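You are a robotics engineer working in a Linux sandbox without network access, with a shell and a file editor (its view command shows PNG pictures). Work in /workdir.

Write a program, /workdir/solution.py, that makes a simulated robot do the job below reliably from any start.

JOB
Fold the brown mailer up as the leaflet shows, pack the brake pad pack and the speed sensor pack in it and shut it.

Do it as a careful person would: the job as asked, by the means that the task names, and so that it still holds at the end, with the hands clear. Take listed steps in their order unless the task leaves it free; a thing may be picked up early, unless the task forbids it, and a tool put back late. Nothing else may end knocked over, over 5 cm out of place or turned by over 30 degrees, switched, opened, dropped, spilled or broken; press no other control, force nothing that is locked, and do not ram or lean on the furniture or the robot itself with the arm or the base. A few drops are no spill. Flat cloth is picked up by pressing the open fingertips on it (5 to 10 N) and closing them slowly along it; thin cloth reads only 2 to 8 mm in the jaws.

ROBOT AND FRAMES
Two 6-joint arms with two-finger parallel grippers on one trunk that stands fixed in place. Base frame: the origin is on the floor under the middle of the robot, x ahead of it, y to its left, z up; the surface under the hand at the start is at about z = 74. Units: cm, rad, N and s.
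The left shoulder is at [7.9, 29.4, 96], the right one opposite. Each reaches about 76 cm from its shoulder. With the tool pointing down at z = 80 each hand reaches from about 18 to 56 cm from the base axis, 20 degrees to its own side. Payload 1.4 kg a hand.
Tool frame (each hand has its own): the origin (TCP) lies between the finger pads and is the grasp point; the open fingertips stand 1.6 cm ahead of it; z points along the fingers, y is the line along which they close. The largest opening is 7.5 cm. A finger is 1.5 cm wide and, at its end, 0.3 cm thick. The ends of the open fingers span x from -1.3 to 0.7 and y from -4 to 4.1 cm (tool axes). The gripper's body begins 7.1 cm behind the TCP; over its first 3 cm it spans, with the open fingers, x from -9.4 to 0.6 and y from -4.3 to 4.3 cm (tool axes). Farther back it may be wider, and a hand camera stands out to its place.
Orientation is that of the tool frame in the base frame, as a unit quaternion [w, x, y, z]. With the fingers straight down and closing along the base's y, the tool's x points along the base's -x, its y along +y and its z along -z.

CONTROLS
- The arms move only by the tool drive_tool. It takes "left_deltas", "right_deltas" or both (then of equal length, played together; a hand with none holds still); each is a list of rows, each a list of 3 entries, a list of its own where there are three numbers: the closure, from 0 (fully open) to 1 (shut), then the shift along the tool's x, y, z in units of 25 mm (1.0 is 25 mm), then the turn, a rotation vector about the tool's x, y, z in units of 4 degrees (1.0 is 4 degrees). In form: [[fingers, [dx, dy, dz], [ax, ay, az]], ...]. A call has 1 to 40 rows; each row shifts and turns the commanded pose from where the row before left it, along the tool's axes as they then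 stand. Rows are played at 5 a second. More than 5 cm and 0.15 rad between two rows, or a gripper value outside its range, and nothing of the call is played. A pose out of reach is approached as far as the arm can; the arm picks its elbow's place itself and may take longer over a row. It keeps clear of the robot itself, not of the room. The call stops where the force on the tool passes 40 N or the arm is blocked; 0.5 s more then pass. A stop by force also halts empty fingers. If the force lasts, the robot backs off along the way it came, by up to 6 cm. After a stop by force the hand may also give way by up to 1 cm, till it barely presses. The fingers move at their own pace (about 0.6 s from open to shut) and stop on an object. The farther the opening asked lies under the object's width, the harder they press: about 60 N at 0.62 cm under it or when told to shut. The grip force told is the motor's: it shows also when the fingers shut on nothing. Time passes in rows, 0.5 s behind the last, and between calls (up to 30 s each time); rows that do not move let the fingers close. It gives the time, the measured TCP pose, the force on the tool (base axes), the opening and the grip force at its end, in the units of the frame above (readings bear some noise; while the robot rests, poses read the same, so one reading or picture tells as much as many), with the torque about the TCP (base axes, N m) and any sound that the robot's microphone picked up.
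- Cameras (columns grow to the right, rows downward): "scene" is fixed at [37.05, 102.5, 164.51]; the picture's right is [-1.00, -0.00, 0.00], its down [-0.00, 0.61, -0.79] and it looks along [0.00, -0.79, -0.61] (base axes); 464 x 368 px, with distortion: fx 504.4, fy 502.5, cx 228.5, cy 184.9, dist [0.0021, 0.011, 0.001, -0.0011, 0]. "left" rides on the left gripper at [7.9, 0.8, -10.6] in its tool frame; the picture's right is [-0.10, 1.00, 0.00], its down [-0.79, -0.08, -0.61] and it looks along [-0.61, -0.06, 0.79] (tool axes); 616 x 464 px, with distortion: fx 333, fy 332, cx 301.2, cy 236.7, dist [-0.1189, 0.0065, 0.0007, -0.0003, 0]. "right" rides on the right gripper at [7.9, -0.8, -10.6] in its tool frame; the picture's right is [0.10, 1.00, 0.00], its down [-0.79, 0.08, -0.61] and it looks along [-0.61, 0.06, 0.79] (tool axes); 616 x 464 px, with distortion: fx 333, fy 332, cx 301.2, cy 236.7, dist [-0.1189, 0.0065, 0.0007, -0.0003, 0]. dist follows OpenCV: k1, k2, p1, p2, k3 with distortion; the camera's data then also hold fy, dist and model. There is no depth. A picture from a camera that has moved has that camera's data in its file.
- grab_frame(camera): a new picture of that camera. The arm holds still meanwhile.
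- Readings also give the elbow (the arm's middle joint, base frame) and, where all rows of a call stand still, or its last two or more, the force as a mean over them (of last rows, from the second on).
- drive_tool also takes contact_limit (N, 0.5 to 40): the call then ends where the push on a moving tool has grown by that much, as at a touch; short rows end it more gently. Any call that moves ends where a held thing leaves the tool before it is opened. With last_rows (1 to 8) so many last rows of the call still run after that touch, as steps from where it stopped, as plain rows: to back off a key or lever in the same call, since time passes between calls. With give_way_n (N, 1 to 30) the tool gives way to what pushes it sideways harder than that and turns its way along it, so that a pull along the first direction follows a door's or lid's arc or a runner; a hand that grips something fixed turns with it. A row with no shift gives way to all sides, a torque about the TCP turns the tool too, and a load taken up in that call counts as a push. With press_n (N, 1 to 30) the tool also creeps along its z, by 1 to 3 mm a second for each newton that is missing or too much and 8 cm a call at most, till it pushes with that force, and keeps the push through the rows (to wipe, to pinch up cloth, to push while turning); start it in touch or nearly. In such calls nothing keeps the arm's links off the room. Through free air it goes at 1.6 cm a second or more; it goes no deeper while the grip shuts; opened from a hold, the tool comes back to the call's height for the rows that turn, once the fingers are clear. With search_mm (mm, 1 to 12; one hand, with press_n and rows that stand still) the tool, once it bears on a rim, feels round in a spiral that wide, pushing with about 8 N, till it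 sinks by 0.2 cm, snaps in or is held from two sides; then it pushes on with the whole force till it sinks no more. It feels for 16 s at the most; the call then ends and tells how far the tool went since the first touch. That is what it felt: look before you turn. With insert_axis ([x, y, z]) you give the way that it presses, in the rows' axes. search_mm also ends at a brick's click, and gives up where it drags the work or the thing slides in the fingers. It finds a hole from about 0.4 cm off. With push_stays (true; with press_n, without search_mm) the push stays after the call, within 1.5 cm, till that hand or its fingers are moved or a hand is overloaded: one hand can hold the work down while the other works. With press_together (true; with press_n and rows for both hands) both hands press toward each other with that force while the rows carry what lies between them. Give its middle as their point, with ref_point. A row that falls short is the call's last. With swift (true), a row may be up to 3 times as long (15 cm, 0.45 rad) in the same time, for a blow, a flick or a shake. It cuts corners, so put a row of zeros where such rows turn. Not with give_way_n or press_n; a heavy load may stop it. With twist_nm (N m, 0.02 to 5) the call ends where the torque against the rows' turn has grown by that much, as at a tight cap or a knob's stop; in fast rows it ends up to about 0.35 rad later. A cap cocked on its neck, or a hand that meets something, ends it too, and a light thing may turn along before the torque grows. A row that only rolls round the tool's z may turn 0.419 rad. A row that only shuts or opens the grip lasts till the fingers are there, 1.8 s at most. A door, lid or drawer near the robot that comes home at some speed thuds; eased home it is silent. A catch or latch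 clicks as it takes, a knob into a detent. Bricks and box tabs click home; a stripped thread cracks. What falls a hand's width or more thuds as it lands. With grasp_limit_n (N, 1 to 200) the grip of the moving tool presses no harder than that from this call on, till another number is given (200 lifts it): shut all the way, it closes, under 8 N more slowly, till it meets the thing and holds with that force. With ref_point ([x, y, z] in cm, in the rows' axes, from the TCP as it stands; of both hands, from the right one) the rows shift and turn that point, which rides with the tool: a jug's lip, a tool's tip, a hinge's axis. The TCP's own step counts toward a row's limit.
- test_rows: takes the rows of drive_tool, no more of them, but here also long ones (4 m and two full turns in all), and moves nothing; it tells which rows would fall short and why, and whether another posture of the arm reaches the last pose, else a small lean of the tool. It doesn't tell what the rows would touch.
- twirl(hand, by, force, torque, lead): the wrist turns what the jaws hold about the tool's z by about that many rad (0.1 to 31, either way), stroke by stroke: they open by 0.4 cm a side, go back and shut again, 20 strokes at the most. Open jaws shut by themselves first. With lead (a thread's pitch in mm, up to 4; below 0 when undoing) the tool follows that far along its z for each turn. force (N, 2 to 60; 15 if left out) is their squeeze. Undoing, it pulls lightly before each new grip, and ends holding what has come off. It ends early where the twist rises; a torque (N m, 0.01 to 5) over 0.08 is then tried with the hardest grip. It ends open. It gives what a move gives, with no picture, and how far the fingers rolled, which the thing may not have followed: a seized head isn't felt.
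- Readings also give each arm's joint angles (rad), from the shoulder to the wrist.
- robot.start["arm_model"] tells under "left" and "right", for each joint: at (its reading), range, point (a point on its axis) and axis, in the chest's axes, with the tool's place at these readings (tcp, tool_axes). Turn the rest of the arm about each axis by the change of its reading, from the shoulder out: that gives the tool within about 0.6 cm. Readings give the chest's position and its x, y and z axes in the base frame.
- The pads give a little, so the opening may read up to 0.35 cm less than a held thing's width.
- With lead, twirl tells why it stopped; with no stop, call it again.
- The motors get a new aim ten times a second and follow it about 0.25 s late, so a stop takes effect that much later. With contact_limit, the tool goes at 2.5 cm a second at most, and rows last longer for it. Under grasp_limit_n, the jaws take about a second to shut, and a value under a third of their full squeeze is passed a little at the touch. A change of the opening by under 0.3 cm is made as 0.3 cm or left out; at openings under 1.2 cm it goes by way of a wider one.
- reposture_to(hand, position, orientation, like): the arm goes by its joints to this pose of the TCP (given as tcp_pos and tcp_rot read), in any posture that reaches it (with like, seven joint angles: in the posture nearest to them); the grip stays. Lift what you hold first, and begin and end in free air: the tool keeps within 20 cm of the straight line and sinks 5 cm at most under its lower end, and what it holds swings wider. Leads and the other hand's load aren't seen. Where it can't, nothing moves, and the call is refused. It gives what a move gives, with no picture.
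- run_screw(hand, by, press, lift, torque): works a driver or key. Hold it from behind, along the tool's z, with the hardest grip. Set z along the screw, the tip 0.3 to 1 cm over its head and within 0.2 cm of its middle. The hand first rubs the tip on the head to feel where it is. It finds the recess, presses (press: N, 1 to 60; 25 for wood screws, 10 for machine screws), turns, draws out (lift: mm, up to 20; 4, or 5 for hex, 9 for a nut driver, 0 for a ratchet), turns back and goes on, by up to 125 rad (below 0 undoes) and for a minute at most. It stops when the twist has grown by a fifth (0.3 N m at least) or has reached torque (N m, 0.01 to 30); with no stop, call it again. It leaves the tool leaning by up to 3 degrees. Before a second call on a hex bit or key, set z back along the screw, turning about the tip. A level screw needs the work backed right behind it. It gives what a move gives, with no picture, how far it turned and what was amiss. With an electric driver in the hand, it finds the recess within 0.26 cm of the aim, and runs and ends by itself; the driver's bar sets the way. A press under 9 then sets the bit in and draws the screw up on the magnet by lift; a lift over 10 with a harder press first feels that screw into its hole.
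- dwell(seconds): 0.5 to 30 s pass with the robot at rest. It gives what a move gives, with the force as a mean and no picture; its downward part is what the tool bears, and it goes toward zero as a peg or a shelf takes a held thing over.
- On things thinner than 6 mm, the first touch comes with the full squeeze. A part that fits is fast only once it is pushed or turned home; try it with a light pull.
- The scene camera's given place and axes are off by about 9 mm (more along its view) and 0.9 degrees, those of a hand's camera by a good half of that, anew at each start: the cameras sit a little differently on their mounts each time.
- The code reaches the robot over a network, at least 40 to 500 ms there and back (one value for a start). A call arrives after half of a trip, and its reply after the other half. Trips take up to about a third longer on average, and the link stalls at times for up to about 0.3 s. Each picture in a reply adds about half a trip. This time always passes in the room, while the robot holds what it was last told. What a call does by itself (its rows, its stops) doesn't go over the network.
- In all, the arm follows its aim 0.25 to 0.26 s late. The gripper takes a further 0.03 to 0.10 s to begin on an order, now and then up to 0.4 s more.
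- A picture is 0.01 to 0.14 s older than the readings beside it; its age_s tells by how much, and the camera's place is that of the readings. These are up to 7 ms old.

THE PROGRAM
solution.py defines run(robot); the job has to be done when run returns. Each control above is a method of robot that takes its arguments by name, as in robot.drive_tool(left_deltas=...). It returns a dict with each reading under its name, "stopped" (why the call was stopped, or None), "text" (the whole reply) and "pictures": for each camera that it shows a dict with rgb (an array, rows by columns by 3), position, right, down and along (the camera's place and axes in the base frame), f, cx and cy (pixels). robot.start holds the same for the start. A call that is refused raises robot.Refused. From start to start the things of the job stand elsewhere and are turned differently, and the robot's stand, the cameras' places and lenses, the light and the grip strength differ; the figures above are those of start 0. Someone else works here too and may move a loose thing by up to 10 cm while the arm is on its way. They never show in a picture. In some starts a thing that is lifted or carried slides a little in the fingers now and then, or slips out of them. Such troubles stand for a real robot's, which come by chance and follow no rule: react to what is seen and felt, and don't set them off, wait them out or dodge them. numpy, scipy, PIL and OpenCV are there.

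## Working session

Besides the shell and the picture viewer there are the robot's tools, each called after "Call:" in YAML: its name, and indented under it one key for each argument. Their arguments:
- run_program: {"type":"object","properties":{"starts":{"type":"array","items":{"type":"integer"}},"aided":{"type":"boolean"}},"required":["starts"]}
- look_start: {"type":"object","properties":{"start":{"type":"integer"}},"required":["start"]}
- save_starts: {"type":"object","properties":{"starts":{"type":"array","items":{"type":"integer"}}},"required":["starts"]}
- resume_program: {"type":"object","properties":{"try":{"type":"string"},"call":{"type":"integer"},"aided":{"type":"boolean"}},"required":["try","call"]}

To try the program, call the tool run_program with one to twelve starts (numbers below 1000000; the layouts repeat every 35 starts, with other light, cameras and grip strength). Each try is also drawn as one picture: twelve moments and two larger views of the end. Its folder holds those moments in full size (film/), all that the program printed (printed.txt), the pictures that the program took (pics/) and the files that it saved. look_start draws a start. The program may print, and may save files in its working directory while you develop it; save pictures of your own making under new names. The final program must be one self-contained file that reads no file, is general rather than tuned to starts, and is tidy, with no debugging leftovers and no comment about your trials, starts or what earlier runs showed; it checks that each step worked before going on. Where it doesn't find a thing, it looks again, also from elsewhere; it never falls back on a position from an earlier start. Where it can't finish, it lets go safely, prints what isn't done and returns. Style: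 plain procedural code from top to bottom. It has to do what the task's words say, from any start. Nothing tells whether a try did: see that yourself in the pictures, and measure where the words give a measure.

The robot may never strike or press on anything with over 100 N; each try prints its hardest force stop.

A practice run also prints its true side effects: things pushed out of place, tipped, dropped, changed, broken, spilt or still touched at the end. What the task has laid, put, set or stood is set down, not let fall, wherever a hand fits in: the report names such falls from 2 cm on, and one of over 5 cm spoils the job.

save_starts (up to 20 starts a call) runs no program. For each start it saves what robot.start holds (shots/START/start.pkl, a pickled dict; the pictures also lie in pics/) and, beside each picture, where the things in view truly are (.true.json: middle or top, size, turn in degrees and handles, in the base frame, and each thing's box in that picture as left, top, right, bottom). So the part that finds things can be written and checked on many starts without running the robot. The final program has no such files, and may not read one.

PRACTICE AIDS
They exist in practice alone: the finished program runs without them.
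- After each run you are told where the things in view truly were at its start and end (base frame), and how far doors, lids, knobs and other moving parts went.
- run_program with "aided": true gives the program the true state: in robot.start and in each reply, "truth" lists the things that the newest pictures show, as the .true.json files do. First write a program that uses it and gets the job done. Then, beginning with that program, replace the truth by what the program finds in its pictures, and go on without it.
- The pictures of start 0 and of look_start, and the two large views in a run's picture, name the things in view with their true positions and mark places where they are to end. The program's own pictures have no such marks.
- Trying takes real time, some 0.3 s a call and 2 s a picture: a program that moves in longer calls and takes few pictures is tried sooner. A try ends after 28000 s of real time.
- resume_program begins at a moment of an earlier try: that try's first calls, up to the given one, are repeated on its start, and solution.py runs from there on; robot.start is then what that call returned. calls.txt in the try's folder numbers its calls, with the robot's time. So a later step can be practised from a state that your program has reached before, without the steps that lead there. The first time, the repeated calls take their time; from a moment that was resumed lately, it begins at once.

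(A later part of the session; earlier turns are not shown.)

```bash
cd /workdir && cat src/a_arm.py src/e_plan.py
```

```text
"""Folds a mailer from its flat blank, lays two packs in it and shuts it.

The mailer is a model of hinged panels. Its pose and its crease angles are fitted to the hand cameras' pictures,
together with the arms' own errors. A step is a way of fingertip stops in the mailer's frame (origin in the middle
of the base, y toward the lid); the hands stand so that they keep clear, and the step is repeated until the pictures
show that it is done. Lengths are in cm, forces in N, creases and headings in degrees, joints in rad.
"""

import re

import cv2
import numpy as np
from scipy.optimize import least_squares
from scipy.spatial.transform import Rotation

TABLE = 74.0
HANDS = ("left", "right")
SIDE = {"left": 1, "right": -1}
OTHER = {"left": "right", "right": "left"}
DOWN = np.diag([-1.0, 1.0, -1.0])
TIP = 1.6
JAW = 7.5
BACKLASH = np.array([3.2, 1.5, 0.5, 3.3, 3.3, 4.5]) * 1e-3
DRAG_UP = np.array([6.0, 23.0, 13.0, 22.0, 19.0, 19.0]) * 1e-3
DRAG_DOWN = np.array([6.0, 29.0, 20.0, 24.0, 20.0, 19.0]) * 1e-3
STIFFNESS = np.array([80.0, 80.0, 80.0, 10.0, 10.0, 10.0])
# An arm's errors: joint offsets, camera shift and turn, sag of four joints, shoulder shift and turn.
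ERROR_MEAN = np.r_[np.zeros(12), 0.008, 0.009, 0.011, -0.005, 0, 0, 0, 0, -0.008, 0]
ERROR_SPREAD = np.r_[0.012, 0.02, 0.02, 0.035, 0.035, 0.04, [0.5] * 3, [0.008] * 3, [0.006] * 4, 0.6, 0.4, 0.25, [0.006] * 3]

S = {}


class Hitch(Exception):
    """A step could not be done this time."""


# ---------------------------------------------------------------- geometry

def turn(axis, degrees):
    return Rotation.from_euler(axis, degrees, degrees=True).as_matrix()


def spin(vector):
    return cv2.Rodrigues(np.asarray(vector, float))[0]


def unspin(R):
    return Rotation.from_matrix(R).as_rotvec()


def unit(v):
    v = np.asarray(v, float)
    return v / np.linalg.norm(v)


def frame(z, x):
    z = unit(z)
    x = unit(np.asarray(x, float) - z * np.dot(x, z))
    return np.c_[x, np.cross(z, x), z]


def wrap(degrees):
    return (degrees + 180.0) % 360.0 - 180.0


# ---------------------------------------------------------------- the arms

def about(axis, angle):
    """The turn about one of the three axes, for any number of angles."""
    R = np.zeros(np.shape(angle) + (3, 3))
    a, b = (axis + 1) % 3, (axis + 2) % 3
    R[..., axis, axis] = 1
    R[..., a, a] = R[..., b, b] = np.cos(angle)
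    R[..., b, a] = np.sin(angle)
    R[..., a, b] = -R[..., b, a]
    return R


def links(hand, q):
    """The shoulder, the elbow, the forearm's end and the wrist, for any number of postures."""
    slopes = np.stack([0 * q[..., 0] + np.pi / 2, q[..., 1], q[..., 1] + q[..., 2] - 0.2402, q[..., 1:4].sum(-1)])
    lengths = np.array([2, 26.4, 25.22, 7.4]).reshape((4,) + (1,) * (q.ndim - 1))
    out, up = np.cumsum(lengths * np.sin(slopes), 0), np.cumsum(lengths * np.cos(slopes), 0)
    return np.stack([6 + out * np.cos(q[..., 0]), 30 * SIDE[hand] + out * np.sin(q[..., 0]), 96 + up], -1)


def forward(hand, q):
    """The TCP's pose at the given joint angles, as the robot reckons it."""
    R = about(2, q[..., 0]) @ about(1, q[..., 1:4].sum(-1) - np.pi) @ about(0, q[..., 4]) @ about(2, q[..., 5]) @ DOWN
    return links(hand, q)[3] + 16.63 * R[..., 2] + 4.4 * R[..., 0], R


def inverse(hand, p, R):
    """The joint angles for poses, and the room that is left to the nearest limit (below 0: out of reach)."""
    w = p - 16.63 * R[..., 2] - 4.4 * R[..., 0] - [6, 30 * SIDE[hand], 96]
    yaw = np.arctan2(w[..., 1], w[..., 0])
    M = about(2, -yaw) @ R @ DOWN
    pitch, roll = np.arctan2(M[..., 0, 2], M[..., 2, 2]), np.arctan2(M[..., 1, 0], M[..., 1, 1])
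    lean = -np.arcsin(np.clip(M[..., 1, 2], -1, 1))
    out, up = np.hypot(w[..., 0], w[..., 1]) - 2 + 7.4 * np.sin(pitch), w[..., 2] + 7.4 * np.cos(pitch)
    span = np.hypot(out, up)
    bend = np.arccos(np.clip((span ** 2 - 26.4 ** 2 - 25.22 ** 2) / (2 * 26.4 * 25.22), -1, 1))
    shoulder = np.arctan2(out, up) - np.arctan2(25.22 * np.sin(bend), 26.4 + 25.22 * np.cos(bend))
    elbow = bend + 0.2402
    q = np.stack([yaw, shoulder, elbow, pitch - shoulder - elbow + np.pi, lean, roll], -1)
    return q, np.min([(51.62 - span) / 10, 1.536 - abs(q[..., 3]), 1.536 - abs(lean), 2.06 - abs(roll), 3.05 - elbow], 0)


def deflection(q, errors):
    """How far the links stand from what the motors read: offsets, and sag under their own weight."""
    pitch = q[1] + q[2] + q[3] - np.pi
    wrist = -np.sin(pitch) * (7.4 + 5.6 * np.cos(q[4]))
    elbow = wrist + 50.4 * np.sin(q[1] + q[2] - 0.2402)
    shoulder = elbow + 92.4 * np.sin(q[1])
    load = np.array([shoulder / 100, elbow / 50, wrist / 10, np.sin(q[4]) * np.cos(pitch)])
    return errors[:6] + np.r_[0, errors[12:16] * load, 0]


def true_pose(hand, q, lag=0.0, errors=None):
    errors = S[hand]["errors"] if errors is None else errors
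    p, R = forward(hand, q + deflection(q, errors) - BACKLASH * lag)
    foot, lean = np.array([6, 30 * SIDE[hand], 92.0]), spin(errors[19:22])
    return foot + lean @ (p - foot) + errors[16:19], lean @ R


def joints_for(hand, p, R):
    """The motor angles that truly bring the TCP to a pose, and the room left to the limits."""
    errors = S[hand]["errors"]
    foot, lean = np.array([6, 30 * SIDE[hand], 92.0]), spin(errors[19:22])
    q, room = inverse(hand, foot + lean.T @ (p - errors[16:19] - foot), lean.T @ R)
    q = q - deflection(q - deflection(q, errors), errors)
    return q, min(room, 1.536 - abs(q[3]), 1.536 - abs(q[4]), 2.06 - abs(q[5]))


def effort(hand, q, force):
    """How far the motors have to aim beyond any number of postures for the fingertips to push with a force and a torque."""
    if not np.any(force):
        return 0 * q
    (p, R), (moved, turned) = forward(hand, q[..., None, :]), forward(hand, q[..., None, :] + 1e-5 * np.eye(6))
    twist = (turned @ np.swapaxes(R, -1, -2))[..., [2, 0, 1], [1, 2, 0]]
    return ((moved - p + TIP * (turned - R)[..., 2]) @ force[:3] / 100 + twist @ force[3:]) / 1e-5 / STIFFNESS


def listen(reply):
    S["clicks"] += str(reply.get("heard")).count("click")
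    return reply


def take_readings(reply):
    S["reply"] = listen(reply)
    for hand in HANDS:
        arm, j, side = S[hand], reply[hand + "_joint angles"], SIDE[hand]
        arm["q"] = np.array([-side * j[0], j[1], j[3], j[4], side * (j[5] - np.pi / 2), side * j[6]])
        arm["opening"], arm["squeeze"] = reply[hand + "_opening"], reply[hand + "_finger_force"]
        arm.setdefault("aim", arm["q"].copy())
        arm.setdefault("asked", arm["opening"])
        pull = arm["aim"] - arm["q"] - effort(hand, arm["q"], arm["force"])
        arm["lag"] = np.clip(pull / np.where(pull > 0, DRAG_UP, DRAG_DOWN), -1, 1)


def set_up(robot):
    S.clear()
    S.update(robot=robot, box=np.array([200.0, 0, 0]), home=np.array([43.0, 0, -90]), folds=dict(FLAT), packs={}, clicks=0, fixed={}, attempt=0,
             inside=np.full(GRID.shape[:2], 99.0), apart=np.full(GRID.shape[:2], 99.0),
             spread=np.diag(np.r_[np.zeros(FOLDS.stop), ERROR_SPREAD, ERROR_SPREAD] ** 2))
    for hand in HANDS:
        S[hand] = {"errors": ERROR_MEAN.copy(), "force": np.zeros(6), "load": 0.0, "whites": [], "outmost": 2.0}
    take_readings(robot.start)


def pose_of(hand):
    """Where the fingertips truly are, and the tool's axes."""
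    p, R = true_pose(hand, S[hand]["q"], S[hand]["lag"])
    return p + TIP * R[:, 2], R


def rows_for(aims):
    """For each hand, the rows that take it through its list of (motor aim, opening), and the aims before and after each row."""
    count = max(len(steps) for steps in aims.values())
    steps = {hand: [(S[hand]["aim"], None)] + list(s) + [s[-1]] * (count - len(s)) for hand, s in aims.items()}
    rows, ends = {hand: [] for hand in aims}, {hand: [s[0]] for hand, s in steps.items()}
    for k in range(count):
        parts = 1
        for hand, s in steps.items():
            (p0, R0), (p1, R1) = forward(hand, s[k][0]), forward(hand, s[k + 1][0])
            parts = max(parts, int(max(np.linalg.norm(p1 - p0) / 4.6, np.linalg.norm(unspin(R0.T @ R1)) / 0.14)) + 1)
        for hand, s in steps.items():
            between, closure = np.linspace(s[k][0], s[k + 1][0], parts + 1), float(np.clip(1 - s[k + 1][1] / JAW, 0, 1))
            for q0, q1 in zip(between[:-1], between[1:]):
                (p0, R0), (p1, R1) = forward(hand, q0), forward(hand, q1)
                rows[hand].append([closure, (R0.T @ (p1 - p0) / 2.5).tolist(), (np.degrees(unspin(R0.T @ R1)) / 4).tolist()])
                ends[hand].append((q1, s[k + 1][1]))
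    return rows, ends


def take_stop(reason, moving):
    """A stop takes the load off both hands; after a harmless one, a hand that was holding the work takes it up again."""
    # A light pinch reads as a lost thing, and a hard push together with the joints' friction as an overload.
    pushing_hard = [hand + " hand): the force" for hand in HANDS if np.linalg.norm(S[hand]["force"][:3]) > 14.5]
    S["harmless"] = any(why in reason for why in ["left the tool", "blocked"] + pushing_hard)
    holding = {hand: [(q, S[hand]["asked"]) for q in np.linspace(S[hand]["q"], S[hand]["aim"], 6)[1:]]
               for hand in HANDS if S["harmless"] and hand not in moving and S[hand]["force"].any()}
    for hand in HANDS:
        S[hand].update(aim=S[hand]["q"].copy(), force=S[hand]["force"] * (hand in holding))
    if holding and not play(holding):
        S["harmless"] = False


def play(aims):
    """Plays, for each hand named, a list of (motor aim, opening). Says whether all of it was played."""
    rows, ends = rows_for(aims)
    total = len(next(iter(rows.values())))
    for first in range(0, total, 40):
        reply = S["robot"].drive_tool(**{hand + "_deltas": rows[hand][first:first + 40] for hand in rows})
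        short = re.search(r"as far as the arm can: row (\d+).*?short by ([\d.]+) cm", reply["text"])
        played = first + int(short[1]) if short else min(first + 40, total)
        for hand in rows:
            (before, _), (aim, asked) = ends[hand][played - 1:played + 1]
            missed = min(float(short[2]) / (2.5 * np.linalg.norm(rows[hand][played - 1][1]) + 0.01), 1) if short else 0
            S[hand].update(aim=aim + missed * (before - aim), asked=asked)
        take_readings(reply)
        dev_reply(reply)
        if reply["stopped"]:
            take_stop(reply["stopped"], rows)
            return False
        if short:
            S["harmless"] = False
            for hand in rows:
                S[hand]["force"] = np.zeros(6)
            return False
    return True


def within_limits(q):
    return np.clip(q, [-2.5, -1.5, 0.27, -1.53, -1.53, -2.05], [2.5, 2.05, 3.04, 1.53, 1.53, 2.05])


def against_friction(hand, route):
    """For a route of (posture, opening, force), motor aims that lead each joint by its friction and its load."""
    arm = S[hand]
    lag, before, aims = arm["lag"], arm["q"], []
    for q, opening, force in route:
        lag = np.clip(lag + (q - before) / 0.003, -1, 1)
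        before, arm["force"] = q, force
        lead = lag * (np.where(lag > 0, DRAG_UP, DRAG_DOWN) + BACKLASH) + effort(hand, q, force)
        aims.append((within_limits(q + lead), opening))
    return aims


def stop(tip, R=np.eye(3), opening=0.0, force=(0, 0, 0), step=1.5, exact=0.0, **more):
    """A point on a hand's way: step is its pace there in cm a row, exact how near it has to come."""
    return dict(tip=np.asarray(tip, float), R=R, opening=opening, force=np.r_[force, 0, 0, 0.0][:6], step=step, exact=exact, **more)


def route_through(hand, way):
    route, last = [], stop(*pose_of(hand), opening=S[hand]["asked"], force=S[hand]["force"])
    for goal in way:
        swing = unspin(last["R"].T @ goal["R"])
        rows = max(np.linalg.norm(goal["tip"] - last["tip"]) / goal["step"], np.linalg.norm(swing) / min(0.13, 0.1 * goal["step"]),
                   np.linalg.norm(goal["force"] - last["force"]) / 3, abs(goal["opening"] - last["opening"]) / goal["step"] / 1.5)
        rows = goal.get("rows", int(rows) + 1)
        for t in np.arange(1, rows + 1) / rows:
            tip, opening, force = [last[key] + (goal[key] - last[key]) * t for key in ("tip", "opening", "force")]
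            R = last["R"] @ spin(swing * t)
            q, room = joints_for(hand, tip - TIP * R[:, 2], R)
            if room < -0.1:
                raise Hitch("a pose is out of the %s arm's reach" % hand)
            route.append((q, opening, force))
        last = goal
    return route


def move(hand, way):
    """Takes the fingertips along a way of stops. Says whether nothing stopped them."""
    first = 0
    for k, goal in enumerate(way):
        if goal["exact"] or goal.get("pause") or S.get('verbose',0)>1 or k == len(way) - 1:
            for _ in range(3):
                aims = against_friction(hand, route_through(hand, way[first:k + 1]))
                if play({hand: aims + aims[-1:] * int(goal.get("pause", 0) / 0.2)}):
                    break
                first += int(np.argmin([np.linalg.norm(pose_of(hand)[0] - s["tip"]) for s in way[first:k + 1]]))
                if not S["harmless"] or np.linalg.norm(pose_of(hand)[0] - way[first]["tip"]) > 3:
                    return False
            if goal["exact"]:
                settle(hand, goal)
            dev_stop(hand, goal)
            if np.linalg.norm(pose_of(hand)[0] - goal["tip"]) > goal.get("near", 99):
                return False
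            first = k + 1
    return True


def settle(hand, goal, tries=4):
    """Corrects each joint by what it still misses."""
    arm = S[hand]
    wanted = joints_for(hand, goal["tip"] - TIP * goal["R"][:, 2], goal["R"])[0]
    for _ in range(tries):
        if not goal["exact"] < np.linalg.norm(pose_of(hand)[0] - goal["tip"]) < goal.get("mend", 1.2):
            break
        miss = wanted - (arm["q"] - BACKLASH * arm["lag"])
        drag = np.where(miss > 0, DRAG_UP, -DRAG_DOWN)
        rest = arm["q"] + effort(hand, arm["q"], arm["force"])
        aim = np.where((arm["aim"] - rest) / drag > 0.4, arm["aim"] + miss, rest + miss + 0.8 * drag)
        aim = np.where(np.abs(miss) > [0.0012, 0.0015, 0.0015, 0.003, 0.004, 0.01], aim, arm["aim"])
        if not play({hand: [(within_limits(aim), arm["asked"])]}):
            break


def jaws(hand, opening, rows=2):
    play({hand: [(S[hand]["aim"], opening)] * rows})


def wait(seconds):
    take_readings(S["robot"].dwell(seconds=seconds))


# ---------------------------------------------------------------- choosing how the hands stand

UP = np.array([0.0, 0.0, 1.0])
FINGERS = 2 * len(FINGER)
TIPS = np.r_[np.tile(FINGER[:, 2] > -0.5, 2), np.zeros(len(BODY) + 11, bool)]
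HULL = np.array([[0, 3.3, -0.4, 3.5], [0, -3.3, -0.4, 3.5], [-4.3, 0, -7.3, 8.5], [8.7, 0, -12.1, 3.5]])
SWAYING = ("lid", "tuck", "wing+", "wing-")
COARSE = np.r_[np.tile((FINGER[:, 2] > 1.2) | (FINGER[:, 2] < -2.5), 2), np.ones(len(BODY) + 11, bool)]


def to_room(point):
    origin, B = box_frame(S["box"])
    return origin + B @ np.asarray(point, float)


def to_mailer(points, box=None):
    origin, B = box_frame(S["box"] if box is None else box)
    return (points - origin) @ B


def pokes(toward, spread, tilts, best, step=30):
    """Tool axes that point down and, tilted, toward a heading or beside it, at any roll; with what each costs."""
    options = []
    for tilt in tilts:
        for aside in spread if tilt else [0]:
            R = turn("z", np.degrees(np.arctan2(toward[1], toward[0])) + aside) @ turn("y", -tilt) @ DOWN
            options += [(R @ turn("z", roll), abs(tilt - best) / 150 + abs(aside) / 300) for roll in range(0, 360, step)]
    return options


def straddles(across, pitches, best=0.0):
    """Tool axes whose fingers close along a line, pitched about it; with what each costs."""
    across = unit(across)
    z = unit(across * across[2] - UP)
    return [(spin(across * np.radians(pitch)) @ frame(z, flip * np.cross(across, z)), abs(pitch - best) / 150)
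            for pitch in pitches for flip in (1, -1)]


def clearance(centres, radii, at):
    """How clear an arm's balls are, at a stop, of the card, the table and the packs: 1 is ample, 0 touches.

    The fingertips may touch the panels that the stop names under touch, the whole fingers those under grip.
    """
    local, folds = to_mailer(centres, at.get("box")), dict(S["folds"], **at.get("folds", {}))
    finger = np.arange(len(radii)) < FINGERS
    ample, gap = np.where(finger, 0.5, 1.3), np.full(local.shape[:-1], 99.0)
    for name, near in gaps_to_card(local, folds):
        if name in at.get("clasp", ()):
            continue
        if name in at.get("grip", ()):
            near = near + 99 * finger
        elif name in at.get("touch", ()):
            near = near + 99 * TIPS + 0.4 * finger
        elif name in SWAYING:
            near = near - at.get("sway", 0.1) * np.maximum(local[..., 2] - 3, 0)
        gap = np.minimum(gap, near)
    gap = np.min([gap, np.where(TIPS, 99, centres[..., 2] - TABLE), gap_to_things(centres)], 0)
    for name, pack in S["packs"].items():
        if name not in at.get("grip", ()):
            near = (centres - pack["at"]) @ turn("z", pack["yaw"]) - [0, 0, pack["size"][2] / 2]
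            gap = np.minimum(gap, np.linalg.norm(np.maximum(np.abs(near) - pack["size"] / 2, 0), axis=-1) - 0.5)
    return ((gap - radii) / ample).min(-1)


def gap_to_body(hand, q):
    """How far the hull that the robot keeps round a hand is from its chest and shoulders."""
    p, R = forward(hand, q)
    centres = np.abs(p[..., None, :] + HULL[:, :3] @ np.swapaxes(R, -1, -2))
    chest = np.linalg.norm(np.maximum(centres - [14.6, 40, 85.3], 0), axis=-1)
    shoulder = np.linalg.norm(np.maximum(np.abs(centres - [6.8, 30, 92]) - [0, 0, 5], 0), axis=-1) - 3.7
    return (np.minimum(chest, shoulder) - HULL[:, 3]).min(-1)


def gap_between(a, a_radii, b, b_radii):
    a, b = a[..., COARSE, :], b[..., COARSE, :]
    squares = (a ** 2).sum(-1)[..., :, None] + (b ** 2).sum(-1)[..., None, :] - 2 * a @ np.swapaxes(b, -1, -2)
    return (np.sqrt(np.maximum(squares, 0)) - a_radii[COARSE, None] - b_radii[COARSE]).min((-1, -2))


def rate(hand, way, options, keep):
    """The best of the options (axes, cost, shift) for a hand to go a way: (score, axes, shift, balls at each stop)."""
    axes, costs = np.array([o[0] for o in options]), np.array([o[1] for o in options])
    shifts = np.array([o[2] if len(o) > 2 else np.zeros(3) for o in options])
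    costs = costs + 0.25 * (S["attempt"] > 0) * np.random.default_rng(S["attempt"]).random(len(costs))
    postures, score = [], np.ones(len(options))
    for s in way:
        origin, B = box_frame(s.get("box", S["box"]))
        R = B @ s["R"] @ axes
        q, room = inverse(hand, origin + (s["tip"] + shifts @ s["R"].T) @ B.T - TIP * R[..., 2], R)
        postures.append(q)
        room = np.minimum(room, S[hand]["outmost"] + 0.15 - SIDE[hand] * q[:, 0])
        aim = q + effort(hand, q, (s["force"].reshape(2, 3) @ B.T).ravel())
        score = np.min([score, (room - 0.03) / 0.15, (gap_to_body(hand, np.stack([q, aim])).min(0) - 1.2) / 2.5], 0)
    alive, balls = np.nonzero(score > 0)[0], []
    if not len(alive):
        return []
    for s, q in zip(way, postures):
        balls.append(arm_balls(hand, q[alive], s["opening"]))
        score[alive] = np.minimum(score[alive], clearance(*balls[-1], s))
    centres = np.stack([b[0] for b in balls], 1).astype(np.float32)
    order = [k for k in np.argsort(costs[alive] - score[alive])[:keep] if score[alive[k]] > 0]
    return [dict(score=score[alive[k]], cost=costs[alive[k]], axes=axes[alive[k]], shift=shifts[alive[k]], balls=centres[k],
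                 radii=balls[0][1]) for k in order]


def grips(inward, pitches, best=0.0):
    """Tool axes, in a flat panel's frame, that take it by its faces; with what each costs."""
    z = np.r_[inward, 0.0]
    return [(turn("z", p) @ frame(z, flip * np.cross(UP, z)), abs(p - best) / 150) for p in pitches for flip in (1, -1)]


def shifted(options, shifts):
    """Each of the options at each of some shifts (x, y, z, cost)."""
    return [(R, cost + shift[3], np.array(shift[:3], float)) for R, cost in options for shift in shifts]


def holding_way(way):
    return [stop([0, 0, 0.3], force=-20 * UP, folds=s.get("folds", {}), touch=s.get("under", ("base", "outer+", "outer-"))) for s in way]


def holds(spots, tilts=(0, 15, 28, 40, 50)):
    """Ways to press a closed hand on any of some spots (x, y, z, cost)."""
    return shifted([(R, np.arccos(-R[2, 2]) / 4) for R, _ in pokes([1, 0], range(0, 360, 30), tilts, 0)[::2]], spots)


def standing(hand):
    """An arm where it is, in the form of a rated option."""
    centres, radii = arm_balls(hand, S[hand]["q"] + deflection(S[hand]["q"], S[hand]["errors"]), S[hand]["opening"])
    return dict(score=1.0, cost=0.0, balls=centres[None], radii=radii)


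def best_plan(way, options, other_way=None, other_options=None, hands=HANDS):
    """Which hand goes a way and how, and how the other goes its own (without one, it stays where it is); or None."""
    best, plan = -9.0, None
    for hand in hands:
        firsts = rate(hand, way, options, 40)
        seconds = rate(OTHER[hand], other_way, other_options, 250) if firsts and other_way else [standing(OTHER[hand])]
        count = min(len(way), len(other_way or way))
        for first in firsts if seconds else []:
            if first["score"] - first["cost"] <= best:
                break
            apart = gap_between(first["balls"][:count], first["radii"], np.array([s["balls"][:count] for s in seconds]), first["radii"]).min(1)
            score = np.minimum(np.minimum([s["score"] for s in seconds], (apart - 2.5) / 3.5), first["score"])
            total = np.where(score > 0, score - first["cost"] - [s["cost"] for s in seconds], -9)
            if total.max() > best:
                k = total.argmax()
                best, plan = total[k], dict(first, hand=hand, score=score[k], other=dict(seconds[k], hand=OTHER[hand]))
    return plan


def choose(way, options, other_way=None, other_options=None, hands=HANDS):
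    """The best plan; where there is none, a place at which there would be one becomes the box's home."""
    plan = best_plan(way, options, other_way, other_options, hands)
    if plan:
        dev_plan(plan)
        return plan
    shifts, best = (np.array(list(np.ndindex(3, 5, 3))) - [1, 2, 1]) * [2, 3, 8], 0.0
    margin = min(8, S["inside"][cell(S["home"])])
    for home in S["home"] + shifts[np.argsort(np.linalg.norm(shifts * [1.2, 1, 0.3], axis=1))]:
        if best < 0.5 and S["inside"][cell(home)] >= margin:
            there = [stops and [dict(s, box=home) for s in stops] for stops in (way, other_way)]
            plan = best_plan(there[0], options, there[1], other_options, hands)
            if plan and plan["score"] > best + 0.1:
                S["home"], best = home, plan["score"]
    raise Hitch("the hands find no room for this")


def in_room(plan, way):
    """A way in the mailer's frame, as the chosen hand goes it."""
    stops = []
    for s in way:
        origin, B = box_frame(s.get("box", S["box"]))
        stops.append(dict(s, tip=origin + B @ (s["tip"] + s["R"] @ plan["shift"]), R=B @ s["R"] @ plan["axes"], force=(s["force"].reshape(2, 3) @ B.T).ravel()))
    return stops


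def travel(hand, goal):
    """Goes to a stop through free air, by the joints, over or round whatever is in the way."""
    arm, other = S[hand], S[OTHER[hand]]
    start, end = arm["q"], within_limits(joints_for(hand, goal["tip"] - TIP * goal["R"][:, 2], goal["R"])[0])
    obstacle = arm_balls(OTHER[hand], other["q"], other["opening"])
    opening, outmost = max(arm["asked"], goal["opening"]), max(SIDE[hand] * start[0], SIDE[hand] * end[0], min(0.45, arm["outmost"]))
    chance, best, t = np.random.default_rng(0), (-99.0, None), np.linspace(0, 1, 12)[:, None]
    for attempt in range(80):
        lift = np.array([0, -0.12 * min(attempt, 3 + attempt % 3), 0, 0, 0, 0])
        vias = [within_limits(q + lift + chance.normal(0, [0.3, 0.15, 0.15, 0.2, 0.2, 0.3]) * (attempt > 5)) for q in (start, end)]
        for via in vias:
            via[0] = SIDE[hand] * min(SIDE[hand] * via[0], outmost)
        corners = [start] + vias + [end]
        path = np.concatenate([a + (b - a) * t for a, b in zip(corners[:-1], corners[1:])])
        centres, radii = arm_balls(hand, path + deflection(start, arm["errors"]), opening)
        clear = np.min([clearance(centres, radii + arm["load"] * TIPS, {}) / 2.5,
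                        gap_between(centres, radii, *obstacle) / 5, gap_to_body(hand, path) / 2.5], 0)
        tips = forward(hand, path)[0]
        needed = np.minimum(min(clear[0], 1) + np.linalg.norm(tips - tips[0], axis=1) / 8 - 0.15,
                            min(clear[-1], 1) + np.linalg.norm(tips - tips[-1], axis=1) / 8 - 0.15)
        margin = (clear - np.minimum(needed, 1)).min()
        if margin > best[0]:
            best = margin, corners
        if margin >= 0:
            break
    dev_travel(hand, attempt, best[0])
    route = []
    for a, b in zip(best[1][:-1], best[1][1:]):
        rows = int(np.ceil(max(np.linalg.norm(forward(hand, a)[0] - forward(hand, b)[0]) / 3.5, np.abs(a - b).max() / 0.125)))
        route += [(a + (b - a) * k / rows, arm["asked"], np.zeros(6)) for k in range(1, rows + 1)]
    route.append((end, goal["opening"], np.zeros(6)))
    if not play({hand: against_friction(hand, route)}):
        gone = int(np.argmin([np.abs(q - arm["q"]).max() for q, _, _ in route]))
        play({hand: against_friction(hand, route[:gone][::-1] + [(start, *route[0][1:])])})
        raise Hitch("the %s arm was stopped on its way" % hand)
    # In free air, what the joints miss tells how far the motors' aim has strayed from where it is thought to be.
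    miss = end - arm["q"] + BACKLASH * arm["lag"]
    dev_miss(hand, goal, miss)
    arm["aim"] = arm["aim"] - np.clip(0.8 * miss - 0.5 * np.clip(miss, -0.012, 0.012), -0.06, 0.06) * (not arm["load"])
    if goal["exact"]:
        settle(hand, goal)
```

```bash
cd /workdir && cat src/g_hands.py src/h_find.py src/m_job.py
```

```text
# ---------------------------------------------------------------- what every step needs

ALL = tuple(PANELS)
MARK = {1: "+", -1: "-"}


def posture_stop(hand, q):
    """The stop of an open hand at a posture that is given for the left arm, and mirrored for the right."""
    p, R = true_pose(hand, np.array(q) * [SIDE[hand], 1, 1, 1, SIDE[hand], SIDE[hand]])
    return stop(p + TIP * R[:, 2], R, JAW)


def withdraw(hands=HANDS):
    """Takes hands to where they are out of the way and their cameras see the mailer."""
    for hand in hands:
        swing = min(0.45 + np.clip(SIDE[hand] * S["box"][1], -25, 0) / 45, S[hand]["outmost"])
        rest = posture_stop(hand, [swing, 0.36, 1.85, 1.29, -1.03, 1.1])
        if np.linalg.norm(pose_of(hand)[0] - rest["tip"]) > 4:
            travel(hand, rest)


def free_hands():
    return [hand for hand in HANDS if np.linalg.norm(S[hand]["force"]) < 3]


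def observe(worked=None, stir=1.0):
    """Brings the belief up to date with a picture from each hand that bears no load. Says whether they fit."""
    return track([look(hand) for hand in free_hands()], worked, stir)


def views_round(count):
    """Views of the mailer from postures that differ as much as they can."""
    views = []
    for hand in HANDS:
        withdraw([OTHER[hand]])
        options = [(R, 0, -15 * R[:, 2]) for R, _ in pokes([1, 0], range(0, 360, 30), (0, 25, 50), 0)]
        way, taken = [stop([0, 2, 4], opening=JAW)], [S[hand]["q"]]
        plans, other = rate(hand, way, options, 999), standing(OTHER[hand])
        goals = [in_room(plan, way)[0] for plan in plans
                 if plan["score"] > 0.9 and gap_between(plan["balls"], plan["radii"], other["balls"], plan["radii"])[0] > 6]
        postures = np.array([inverse(hand, goal["tip"], goal["R"])[0] for goal in goals])
        for _ in range(count if goals else 0):
            k = np.linalg.norm((postures[:, None] - taken) * [2, 2, 2, 1, 1, 0.4], axis=2).min(1).argmax()
            taken.append(postures[k])
            travel(hand, goals[k])
            views.append(look(hand))
    withdraw()
    return views


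def go(plan, way):
    if not move(plan["hand"], in_room(plan, way)):
        raise Hitch("the %s hand was held up" % plan["hand"])


def approach(plan, first):
    """The chosen hand comes to a stop and makes sure from there where the mailer is."""
    travel(plan["hand"], in_room(plan, [first])[0])
    before = S["box"].copy()
    if not observe(stir=0.5) or np.abs((S["box"] - before) * [1, 1, 0.3]).max() > 2.5:
        raise Hitch("the mailer is not where it was")


def follow(plan, way):
    approach(plan, way[0])
    go(plan, way[1:])


def press(plan, force):
    """Sets a closed hand on its spot and keeps it pressing there."""
    follow(plan, [stop([0, 0, 4]), stop([0, 0, 1.1], exact=0.25), stop([0, 0, 0.3], step=0.3), stop([0, 0, 0.3], force=-force * UP)])


def let_go(hand, opening=0.0):
    """Takes the load off a hand, opens it if asked, and draws it back along its fingers or upward."""
    tip, R = pose_of(hand)
    move(hand, [stop(tip, R, S[hand]["asked"])])
    if opening:
        jaws(hand, opening, 3)
    away = -R[:, 2] if opening else unit(UP - R[:, 2])
    for back in (6.5 * away, 4 * away, 2 * (away + UP), 2 * away, 2 * UP):
        q, room = joints_for(hand, tip + back - TIP * R[:, 2], R)
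        if room > 0 and gap_to_body(hand, q) > 1:
            return move(hand, [stop(tip + back, R, S[hand]["asked"], step=2)])


def hands_off():
    """Sets down what is carried, and lets go of everything."""
    S.pop("hold", None)
    for hand in sorted(HANDS, key=lambda hand: np.linalg.norm(S[hand]["force"])):
        tip, R = pose_of(hand)
        if S[hand]["load"] and S[hand]["squeeze"] > 8:
            for height in np.arange(tip[2] - 1, TABLE, -1):
                lower = stop([*tip[:2], height], R, S[hand]["asked"], step=0.5, near=1.2)
                if joints_for(hand, lower["tip"] - TIP * R[:, 2], R)[1] < 0 or not move(hand, [lower]):
                    break
        S[hand]["load"] = 0.0
        if tip[2] < TABLE + 22:
            let_go(hand, np.clip(S[hand]["asked"] + 1.4, 3, JAW))


def take_stock(worked):
    """Looks at what a step has done, if need be from other sides."""
    withdraw(free_hands())
    if not observe(worked):
        hands_off()
        anywhere = {name: range(0, 121, 8) for name in ALL[1:] if name not in S["fixed"]}
        if not track(views_round(3), {**worked, **anywhere}, 2.0):
            raise Hitch("the mailer is not to be seen")


def achieve(what, done, step, worked=None, tries=4):
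    """Repeats a step until the pictures show that it is done; worked names the creases that it bends."""
    for attempt in range(tries):
        if done():
            return
        try:
            S["attempt"] = attempt
            step()
        except Hitch as hitch:
            print("%s: %s" % (what, hitch))
            hands_off()
        take_stock(worked or {})
        if S.get("hold") and not done():
            release()
            take_stock(worked or {})
        dev_step(what)
    if not done():
        raise Hitch("could not " + what)


def riding(name, point, folds, **more):
    """A stop that rides on a panel."""
    R, t = folded(dict(S["folds"], **folds))[name]
    return stop(R @ np.asarray(point, float) + t, R, folds=folds, **more)


# ---------------------------------------------------------------- finding things

def from_above(views):
    """Maps of the table's plane: light, yellow, red, card, and whether it was seen."""
    total = np.zeros((5,) + GRID.shape[:2])
    for view in views:
        uv, rays = project(view, GRID), GRID - view["p"]
        ahead = rays @ view["R"][:, 2] > 0.55 * np.linalg.norm(rays, axis=-1)
        weight = ahead * (sample(view["clear"], uv) > 0.99) * (40 / np.linalg.norm(rays, axis=-1)) ** 6
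        total += weight * np.array([sample(view[layer], uv) for layer in ("light", "yellow", "red", "card")] + [1 + 0 * weight])
    return total / (total[4] + 1e-9)


def look_round(headings):
    """Views from high up; each hand turns outward through some headings for as long as it sees the table go on.

    An arm that has leaves close before its camera swings no farther out from then on.
    """
    def high(hand, heading, pitch):
        swing = heading if heading > 0.9 else min(heading, 0.25, S[hand]["outmost"])
        return posture_stop(hand, [swing, -0.2 * pitch, 1.68 - 0.6 * pitch, 1.46 - 0.2 * pitch, pitch * np.sin(heading - swing), heading - swing])

    for hand in sorted(HANDS, key=lambda hand: SIDE[hand] * pose_of(hand)[0][1]):
        travel(hand, high(hand, headings[0], 0))
    views = []
    for hand in HANDS:
        for k, heading in enumerate(headings):
            ahead = ([6, 30] + np.outer(range(25, 50), [np.cos(0.85 * heading), np.sin(0.85 * heading)])) * [1, SIDE[hand]]
            light, _, _, _, seen = from_above(views)
            if k and np.mean(((light > -0.9) * seen)[cell(ahead)]) < 0.25 or heading > S[hand]["outmost"] + 1.5:
                break
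            for pitch in (0.36, 0) if k % 2 else (0, 0.36):
                travel(hand, high(hand, heading, pitch))
                views.append(look(hand))
            if heading < 0 and np.mean((views[-1]["red"] < -0.25) & (views[-1]["yellow"] > 0.2)) > 0.035:
                S[hand]["outmost"] = min(heading, S[hand]["outmost"])
    return [developed(view) for view in views]


def find_blank(views):
    """The pose at which the flat blank's shape covers the most card, and how well it matches there."""
    _, _, _, card, seen = from_above(views)
    votes, found = (np.clip(4 * card - 2, -1, 1) * seen).astype(np.float32), []
    for heading in range(-180, 180, 4):
        shape = np.zeros((260, 260), np.float32)
        for panel in PANELS.values():
            corners = panel["corners"] @ turn("z", heading)[:2, :2].T
            cv2.fillPoly(shape, [(4 * corners[:, ::-1] + 130).astype(np.int32)], 1)
        shape = cv2.resize(shape, (65, 65), interpolation=cv2.INTER_AREA)
        match = cv2.filter2D(votes, -1, shape, borderType=cv2.BORDER_CONSTANT) / shape.sum()
        found.append((match.max(), *GRID.reshape(-1, 3)[match.argmax(), :2], heading))
    return np.array(max(found)[1:]), max(found)[0]


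def map_table(views):
    """Notes how far each place is inside the table's edge, and how far from things that are no part of the job."""
    light, yellow, red, _, seen = from_above(views)
    blank = np.min([gap for _, gap in gaps_to_card(to_mailer(GRID), FLAT)], 0) < 2.5
    plain = (light > -0.5) & (seen > 0.5) & (np.hypot(yellow, red) < 0.09)
    S["inside"] = -distance_out(hull_of(largest(opened(plain | blank & (yellow > 0.2), 5))))
    foreign = opened(~blank & (yellow > 0.12) & (yellow > red), 2)
    count, labels = cv2.connectedComponents(grown(foreign, 13).astype(np.uint8))
    things = [hull_of(foreign & (labels == k)) for k in range(1, count) if foreign[labels == k].sum() > 40]
    S["apart"] = distance_out(np.any(things + [0 * blank], 0)) - 4


def sight_pack(name, view, floor=TABLE, slack=0.1):
    """A pack's pose from the outline of its colour in a view, with by how many cm that misses."""
    pixels = np.argwhere(view["paints"][name])[:, ::-1]
    if len(pixels) < 40:
        return {"miss": 99}
    rays = rays_through(view, pixels) @ view["R"].T
    places = view["p"] + rays * ((floor + 1.5 - view["p"][2]) / np.minimum(rays[:, 2:], -0.01))
    near = (np.linalg.norm(places - view["p"], axis=1) < 90) & ((S["inside"][cell(places)] > -3) | (floor > TABLE))
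    near &= near.any() and np.linalg.norm(places - np.median(places[near], 0), axis=1) < 9
    if near.sum() < 40:
        return {"miss": 99}
    ways = np.array([np.cos(np.arange(24) * np.pi / 12), np.sin(np.arange(24) * np.pi / 12)])
    extent, middle = (pixels[near] @ ways).max(0) - 0.4, places[near].mean(0)
    pixel, sights = np.linalg.norm(middle - view["p"]) / view["f"], []

    def misses(x, size):
        corners = (np.array(list(np.ndindex(2, 2, 2))) - [0.5, 0.5, 0]) * size @ turn("z", x[3]).T + x[:3]
        return np.r_[((project(view, corners) @ ways).max(0) - extent) * pixel, 0.2 * (x[2] - floor) / slack]

    for size in (PACKS[name], PACKS[name][[0, 2, 1]]):
        for yaw in (0, 60, 120):
            best = least_squares(misses, [*middle[:2], floor, yaw], x_scale=[1, 1, 1, 15], max_nfev=15, args=(size,))
            sights.append({"at": best.x[:3], "yaw": best.x[3], "size": size, "miss": np.sqrt(np.mean(best.fun ** 2)) + pixel + 0.1 * (size[2] > 2)})
    return min(sights, key=lambda sight: sight["miss"])


def note_pack(name, views):
    """Notes where a pack lies, if one of some views shows it well; else it counts as lost."""
    sight = min([sight_pack(name, view) for view in views], key=lambda sight: sight["miss"])
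    S["packs"].pop(name, None)
    if sight["miss"] < 0.8:
        S["packs"][name] = sight
    return name in S["packs"]


SWEEPS = ((-0.8, -0.05, 0.7), (-0.45, 0.3, 1.0, 1.7))


def survey():
    """Finds the blank, the table and the packs, and with the blank as a gauge the arms' errors."""
    views, unknown = [], S["spread"]
    for headings in SWEEPS:
        views += look_round(headings)
        S["box"], match = find_blank(views)
        S["spread"] = unknown
        if match > 0.35 and track(views, stir=2.5):
            for hand in HANDS:
                fit_fingers(hand, [view for view in views if view["hand"] == hand])
            views = [developed(view) for view in views]
            map_table(views)
            if all([note_pack(name, views) for name in PACKS]):
                return
        S["box"] = np.array([200.0, 0, 0])
    raise Hitch("could not find the mailer and both packs")


# ---------------------------------------------------------------- the job

def fold(name):
    return S["folds"][name]


def bring_home(slack):
    achieve("bring the box home", lambda: near_to(S["home"], slack), lambda: carry_box(S["home"]), tries=6)


def bend(what, name, least, step, most=130):
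    """Works on one crease until it rests at some least angle."""
    def from_home():
        if S["attempt"]:
            attempt = S["attempt"]
            bring_home(1.0)
            S["attempt"] = attempt
        step()

    achieve(what, lambda: fold(name) >= least, from_home, {name: range(0, most + 1, 5)}, tries=5)


def lay_out():
    survey()
    choose_places()
    dev_note("places", S["first"], S["home"])
    withdraw()
    for name in PACKS:
        achieve("set the %s aside" % name, lambda: name in S["packs"] and not in_the_way(S["packs"][name]["at"]), lambda: park(name))
    achieve("turn the blank", lambda: near_to(S["first"], 4) and walls_can_rise(S["box"]), lambda: drag_blank(S["first"]), tries=10)
    track(views_round(5))


def fold_front_and_back():
    shapes = [(share * angle, angle) for share in (0, 1) for angle in range(0, 96, 5)]
    achieve("raise the front and back walls", lambda: min(fold("front"), fold("back")) - fold("base") > 40, raise_walls,
            {("base", "back"): shapes, "back": (), "front": range(0, 96, 5)}, tries=6)
    bring_home(2.5)
    bend("stand the front wall up", "front", 78, lambda: overbend_front(1))


def fold_ears():
    bring_home(3.5)
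    for name in ("back ear+", "front ear+", "back ear-", "front ear-"):
        bend("fold the " + name[:-1], name, 78, lambda: fold_ear(name))


def lift_flap(side, least):
    bend("raise a side wall", "outer" + MARK[side], least, lambda: raise_side(side), 90)


def lock_side(side):
    def step():
        bring_home(2.5)
        lift_flap(side, 30)
        roll_side(side)

    flap = tuple(name + MARK[side] for name in ("outer", "top", "inner"))
    shapes = [(90, 82, 98), (90, 70, 108)] + [(a, b, c) for a in (40, 55, 70, 85) for b in (5, 25, 45, 65) for c in (5, 25, 45, 65)]
    S["clicks"] = 0
    achieve("lock a side wall", lambda: S["clicks"] and rolled(side), step,
            {flap: shapes, **{name: () for name in flap}, "back": range(50, 95, 5), "wing" + MARK[side]: range(0, 80, 8)}, tries=6)
    fix({**dict(zip(flap, shapes[0])), "front ear" + MARK[side]: 90, "back ear" + MARK[side]: 90, "front": 89, "back": 90, "base": 0})


def fold_sides():
    for side in (-1, 1):
        lift_flap(side, 33)
    for side in (1, -1):
        lock_side(side)


def pack_both():
    for name, side in ((BRAKE, -1), (SENSOR, 1)):
        achieve("pack the " + name, lambda: stowed(name), lambda: put_in(name, side), tries=6)
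        S["packs"].pop(name)


def fold_lid():
    bend("crease the tuck", "tuck", 25, crease_tuck)
    bend("fold the tuck", "tuck", 50, palm_tuck)
    for side in (-1, 1):
        bend("fold a wing", "wing" + MARK[side], 84, lambda: fold_wing(side))


def shut_lid():
    def step():
        if fold("lid") > 72:
            return press_lid()
        if fold("lid") < 25:
            bring_home(2.0)
        swing_lid()

    shapes = [(lid, tuck) for lid in range(0, 66, 8) for tuck in (65, 80)] + [(lid, 178 - lid) for lid in range(70, 92, 3)]
    achieve("shut the lid", lid_is_shut, step, {("lid", "tuck"): shapes, "lid": (), "tuck": ()}, tries=5)


STAGES = (lay_out, fold_front_and_back, fold_ears, fold_sides, pack_both, fold_lid, shut_lid)


def run(robot):
    set_up(robot)
    left = list(STAGES)
    try:
        while left:
            left[0]()
            left.pop(0)
    except (Hitch, robot.Refused) as hitch:
        print("Stopped: %s. Not done: %s." % (hitch, ", ".join(stage.__name__.replace("_", " ") for stage in left)))
    for ending in (hands_off, withdraw) if left else (withdraw,):
        try:
            ending()
        except (Hitch, robot.Refused) as hitch:
            print("While taking the hands away: %s." % hitch)
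```

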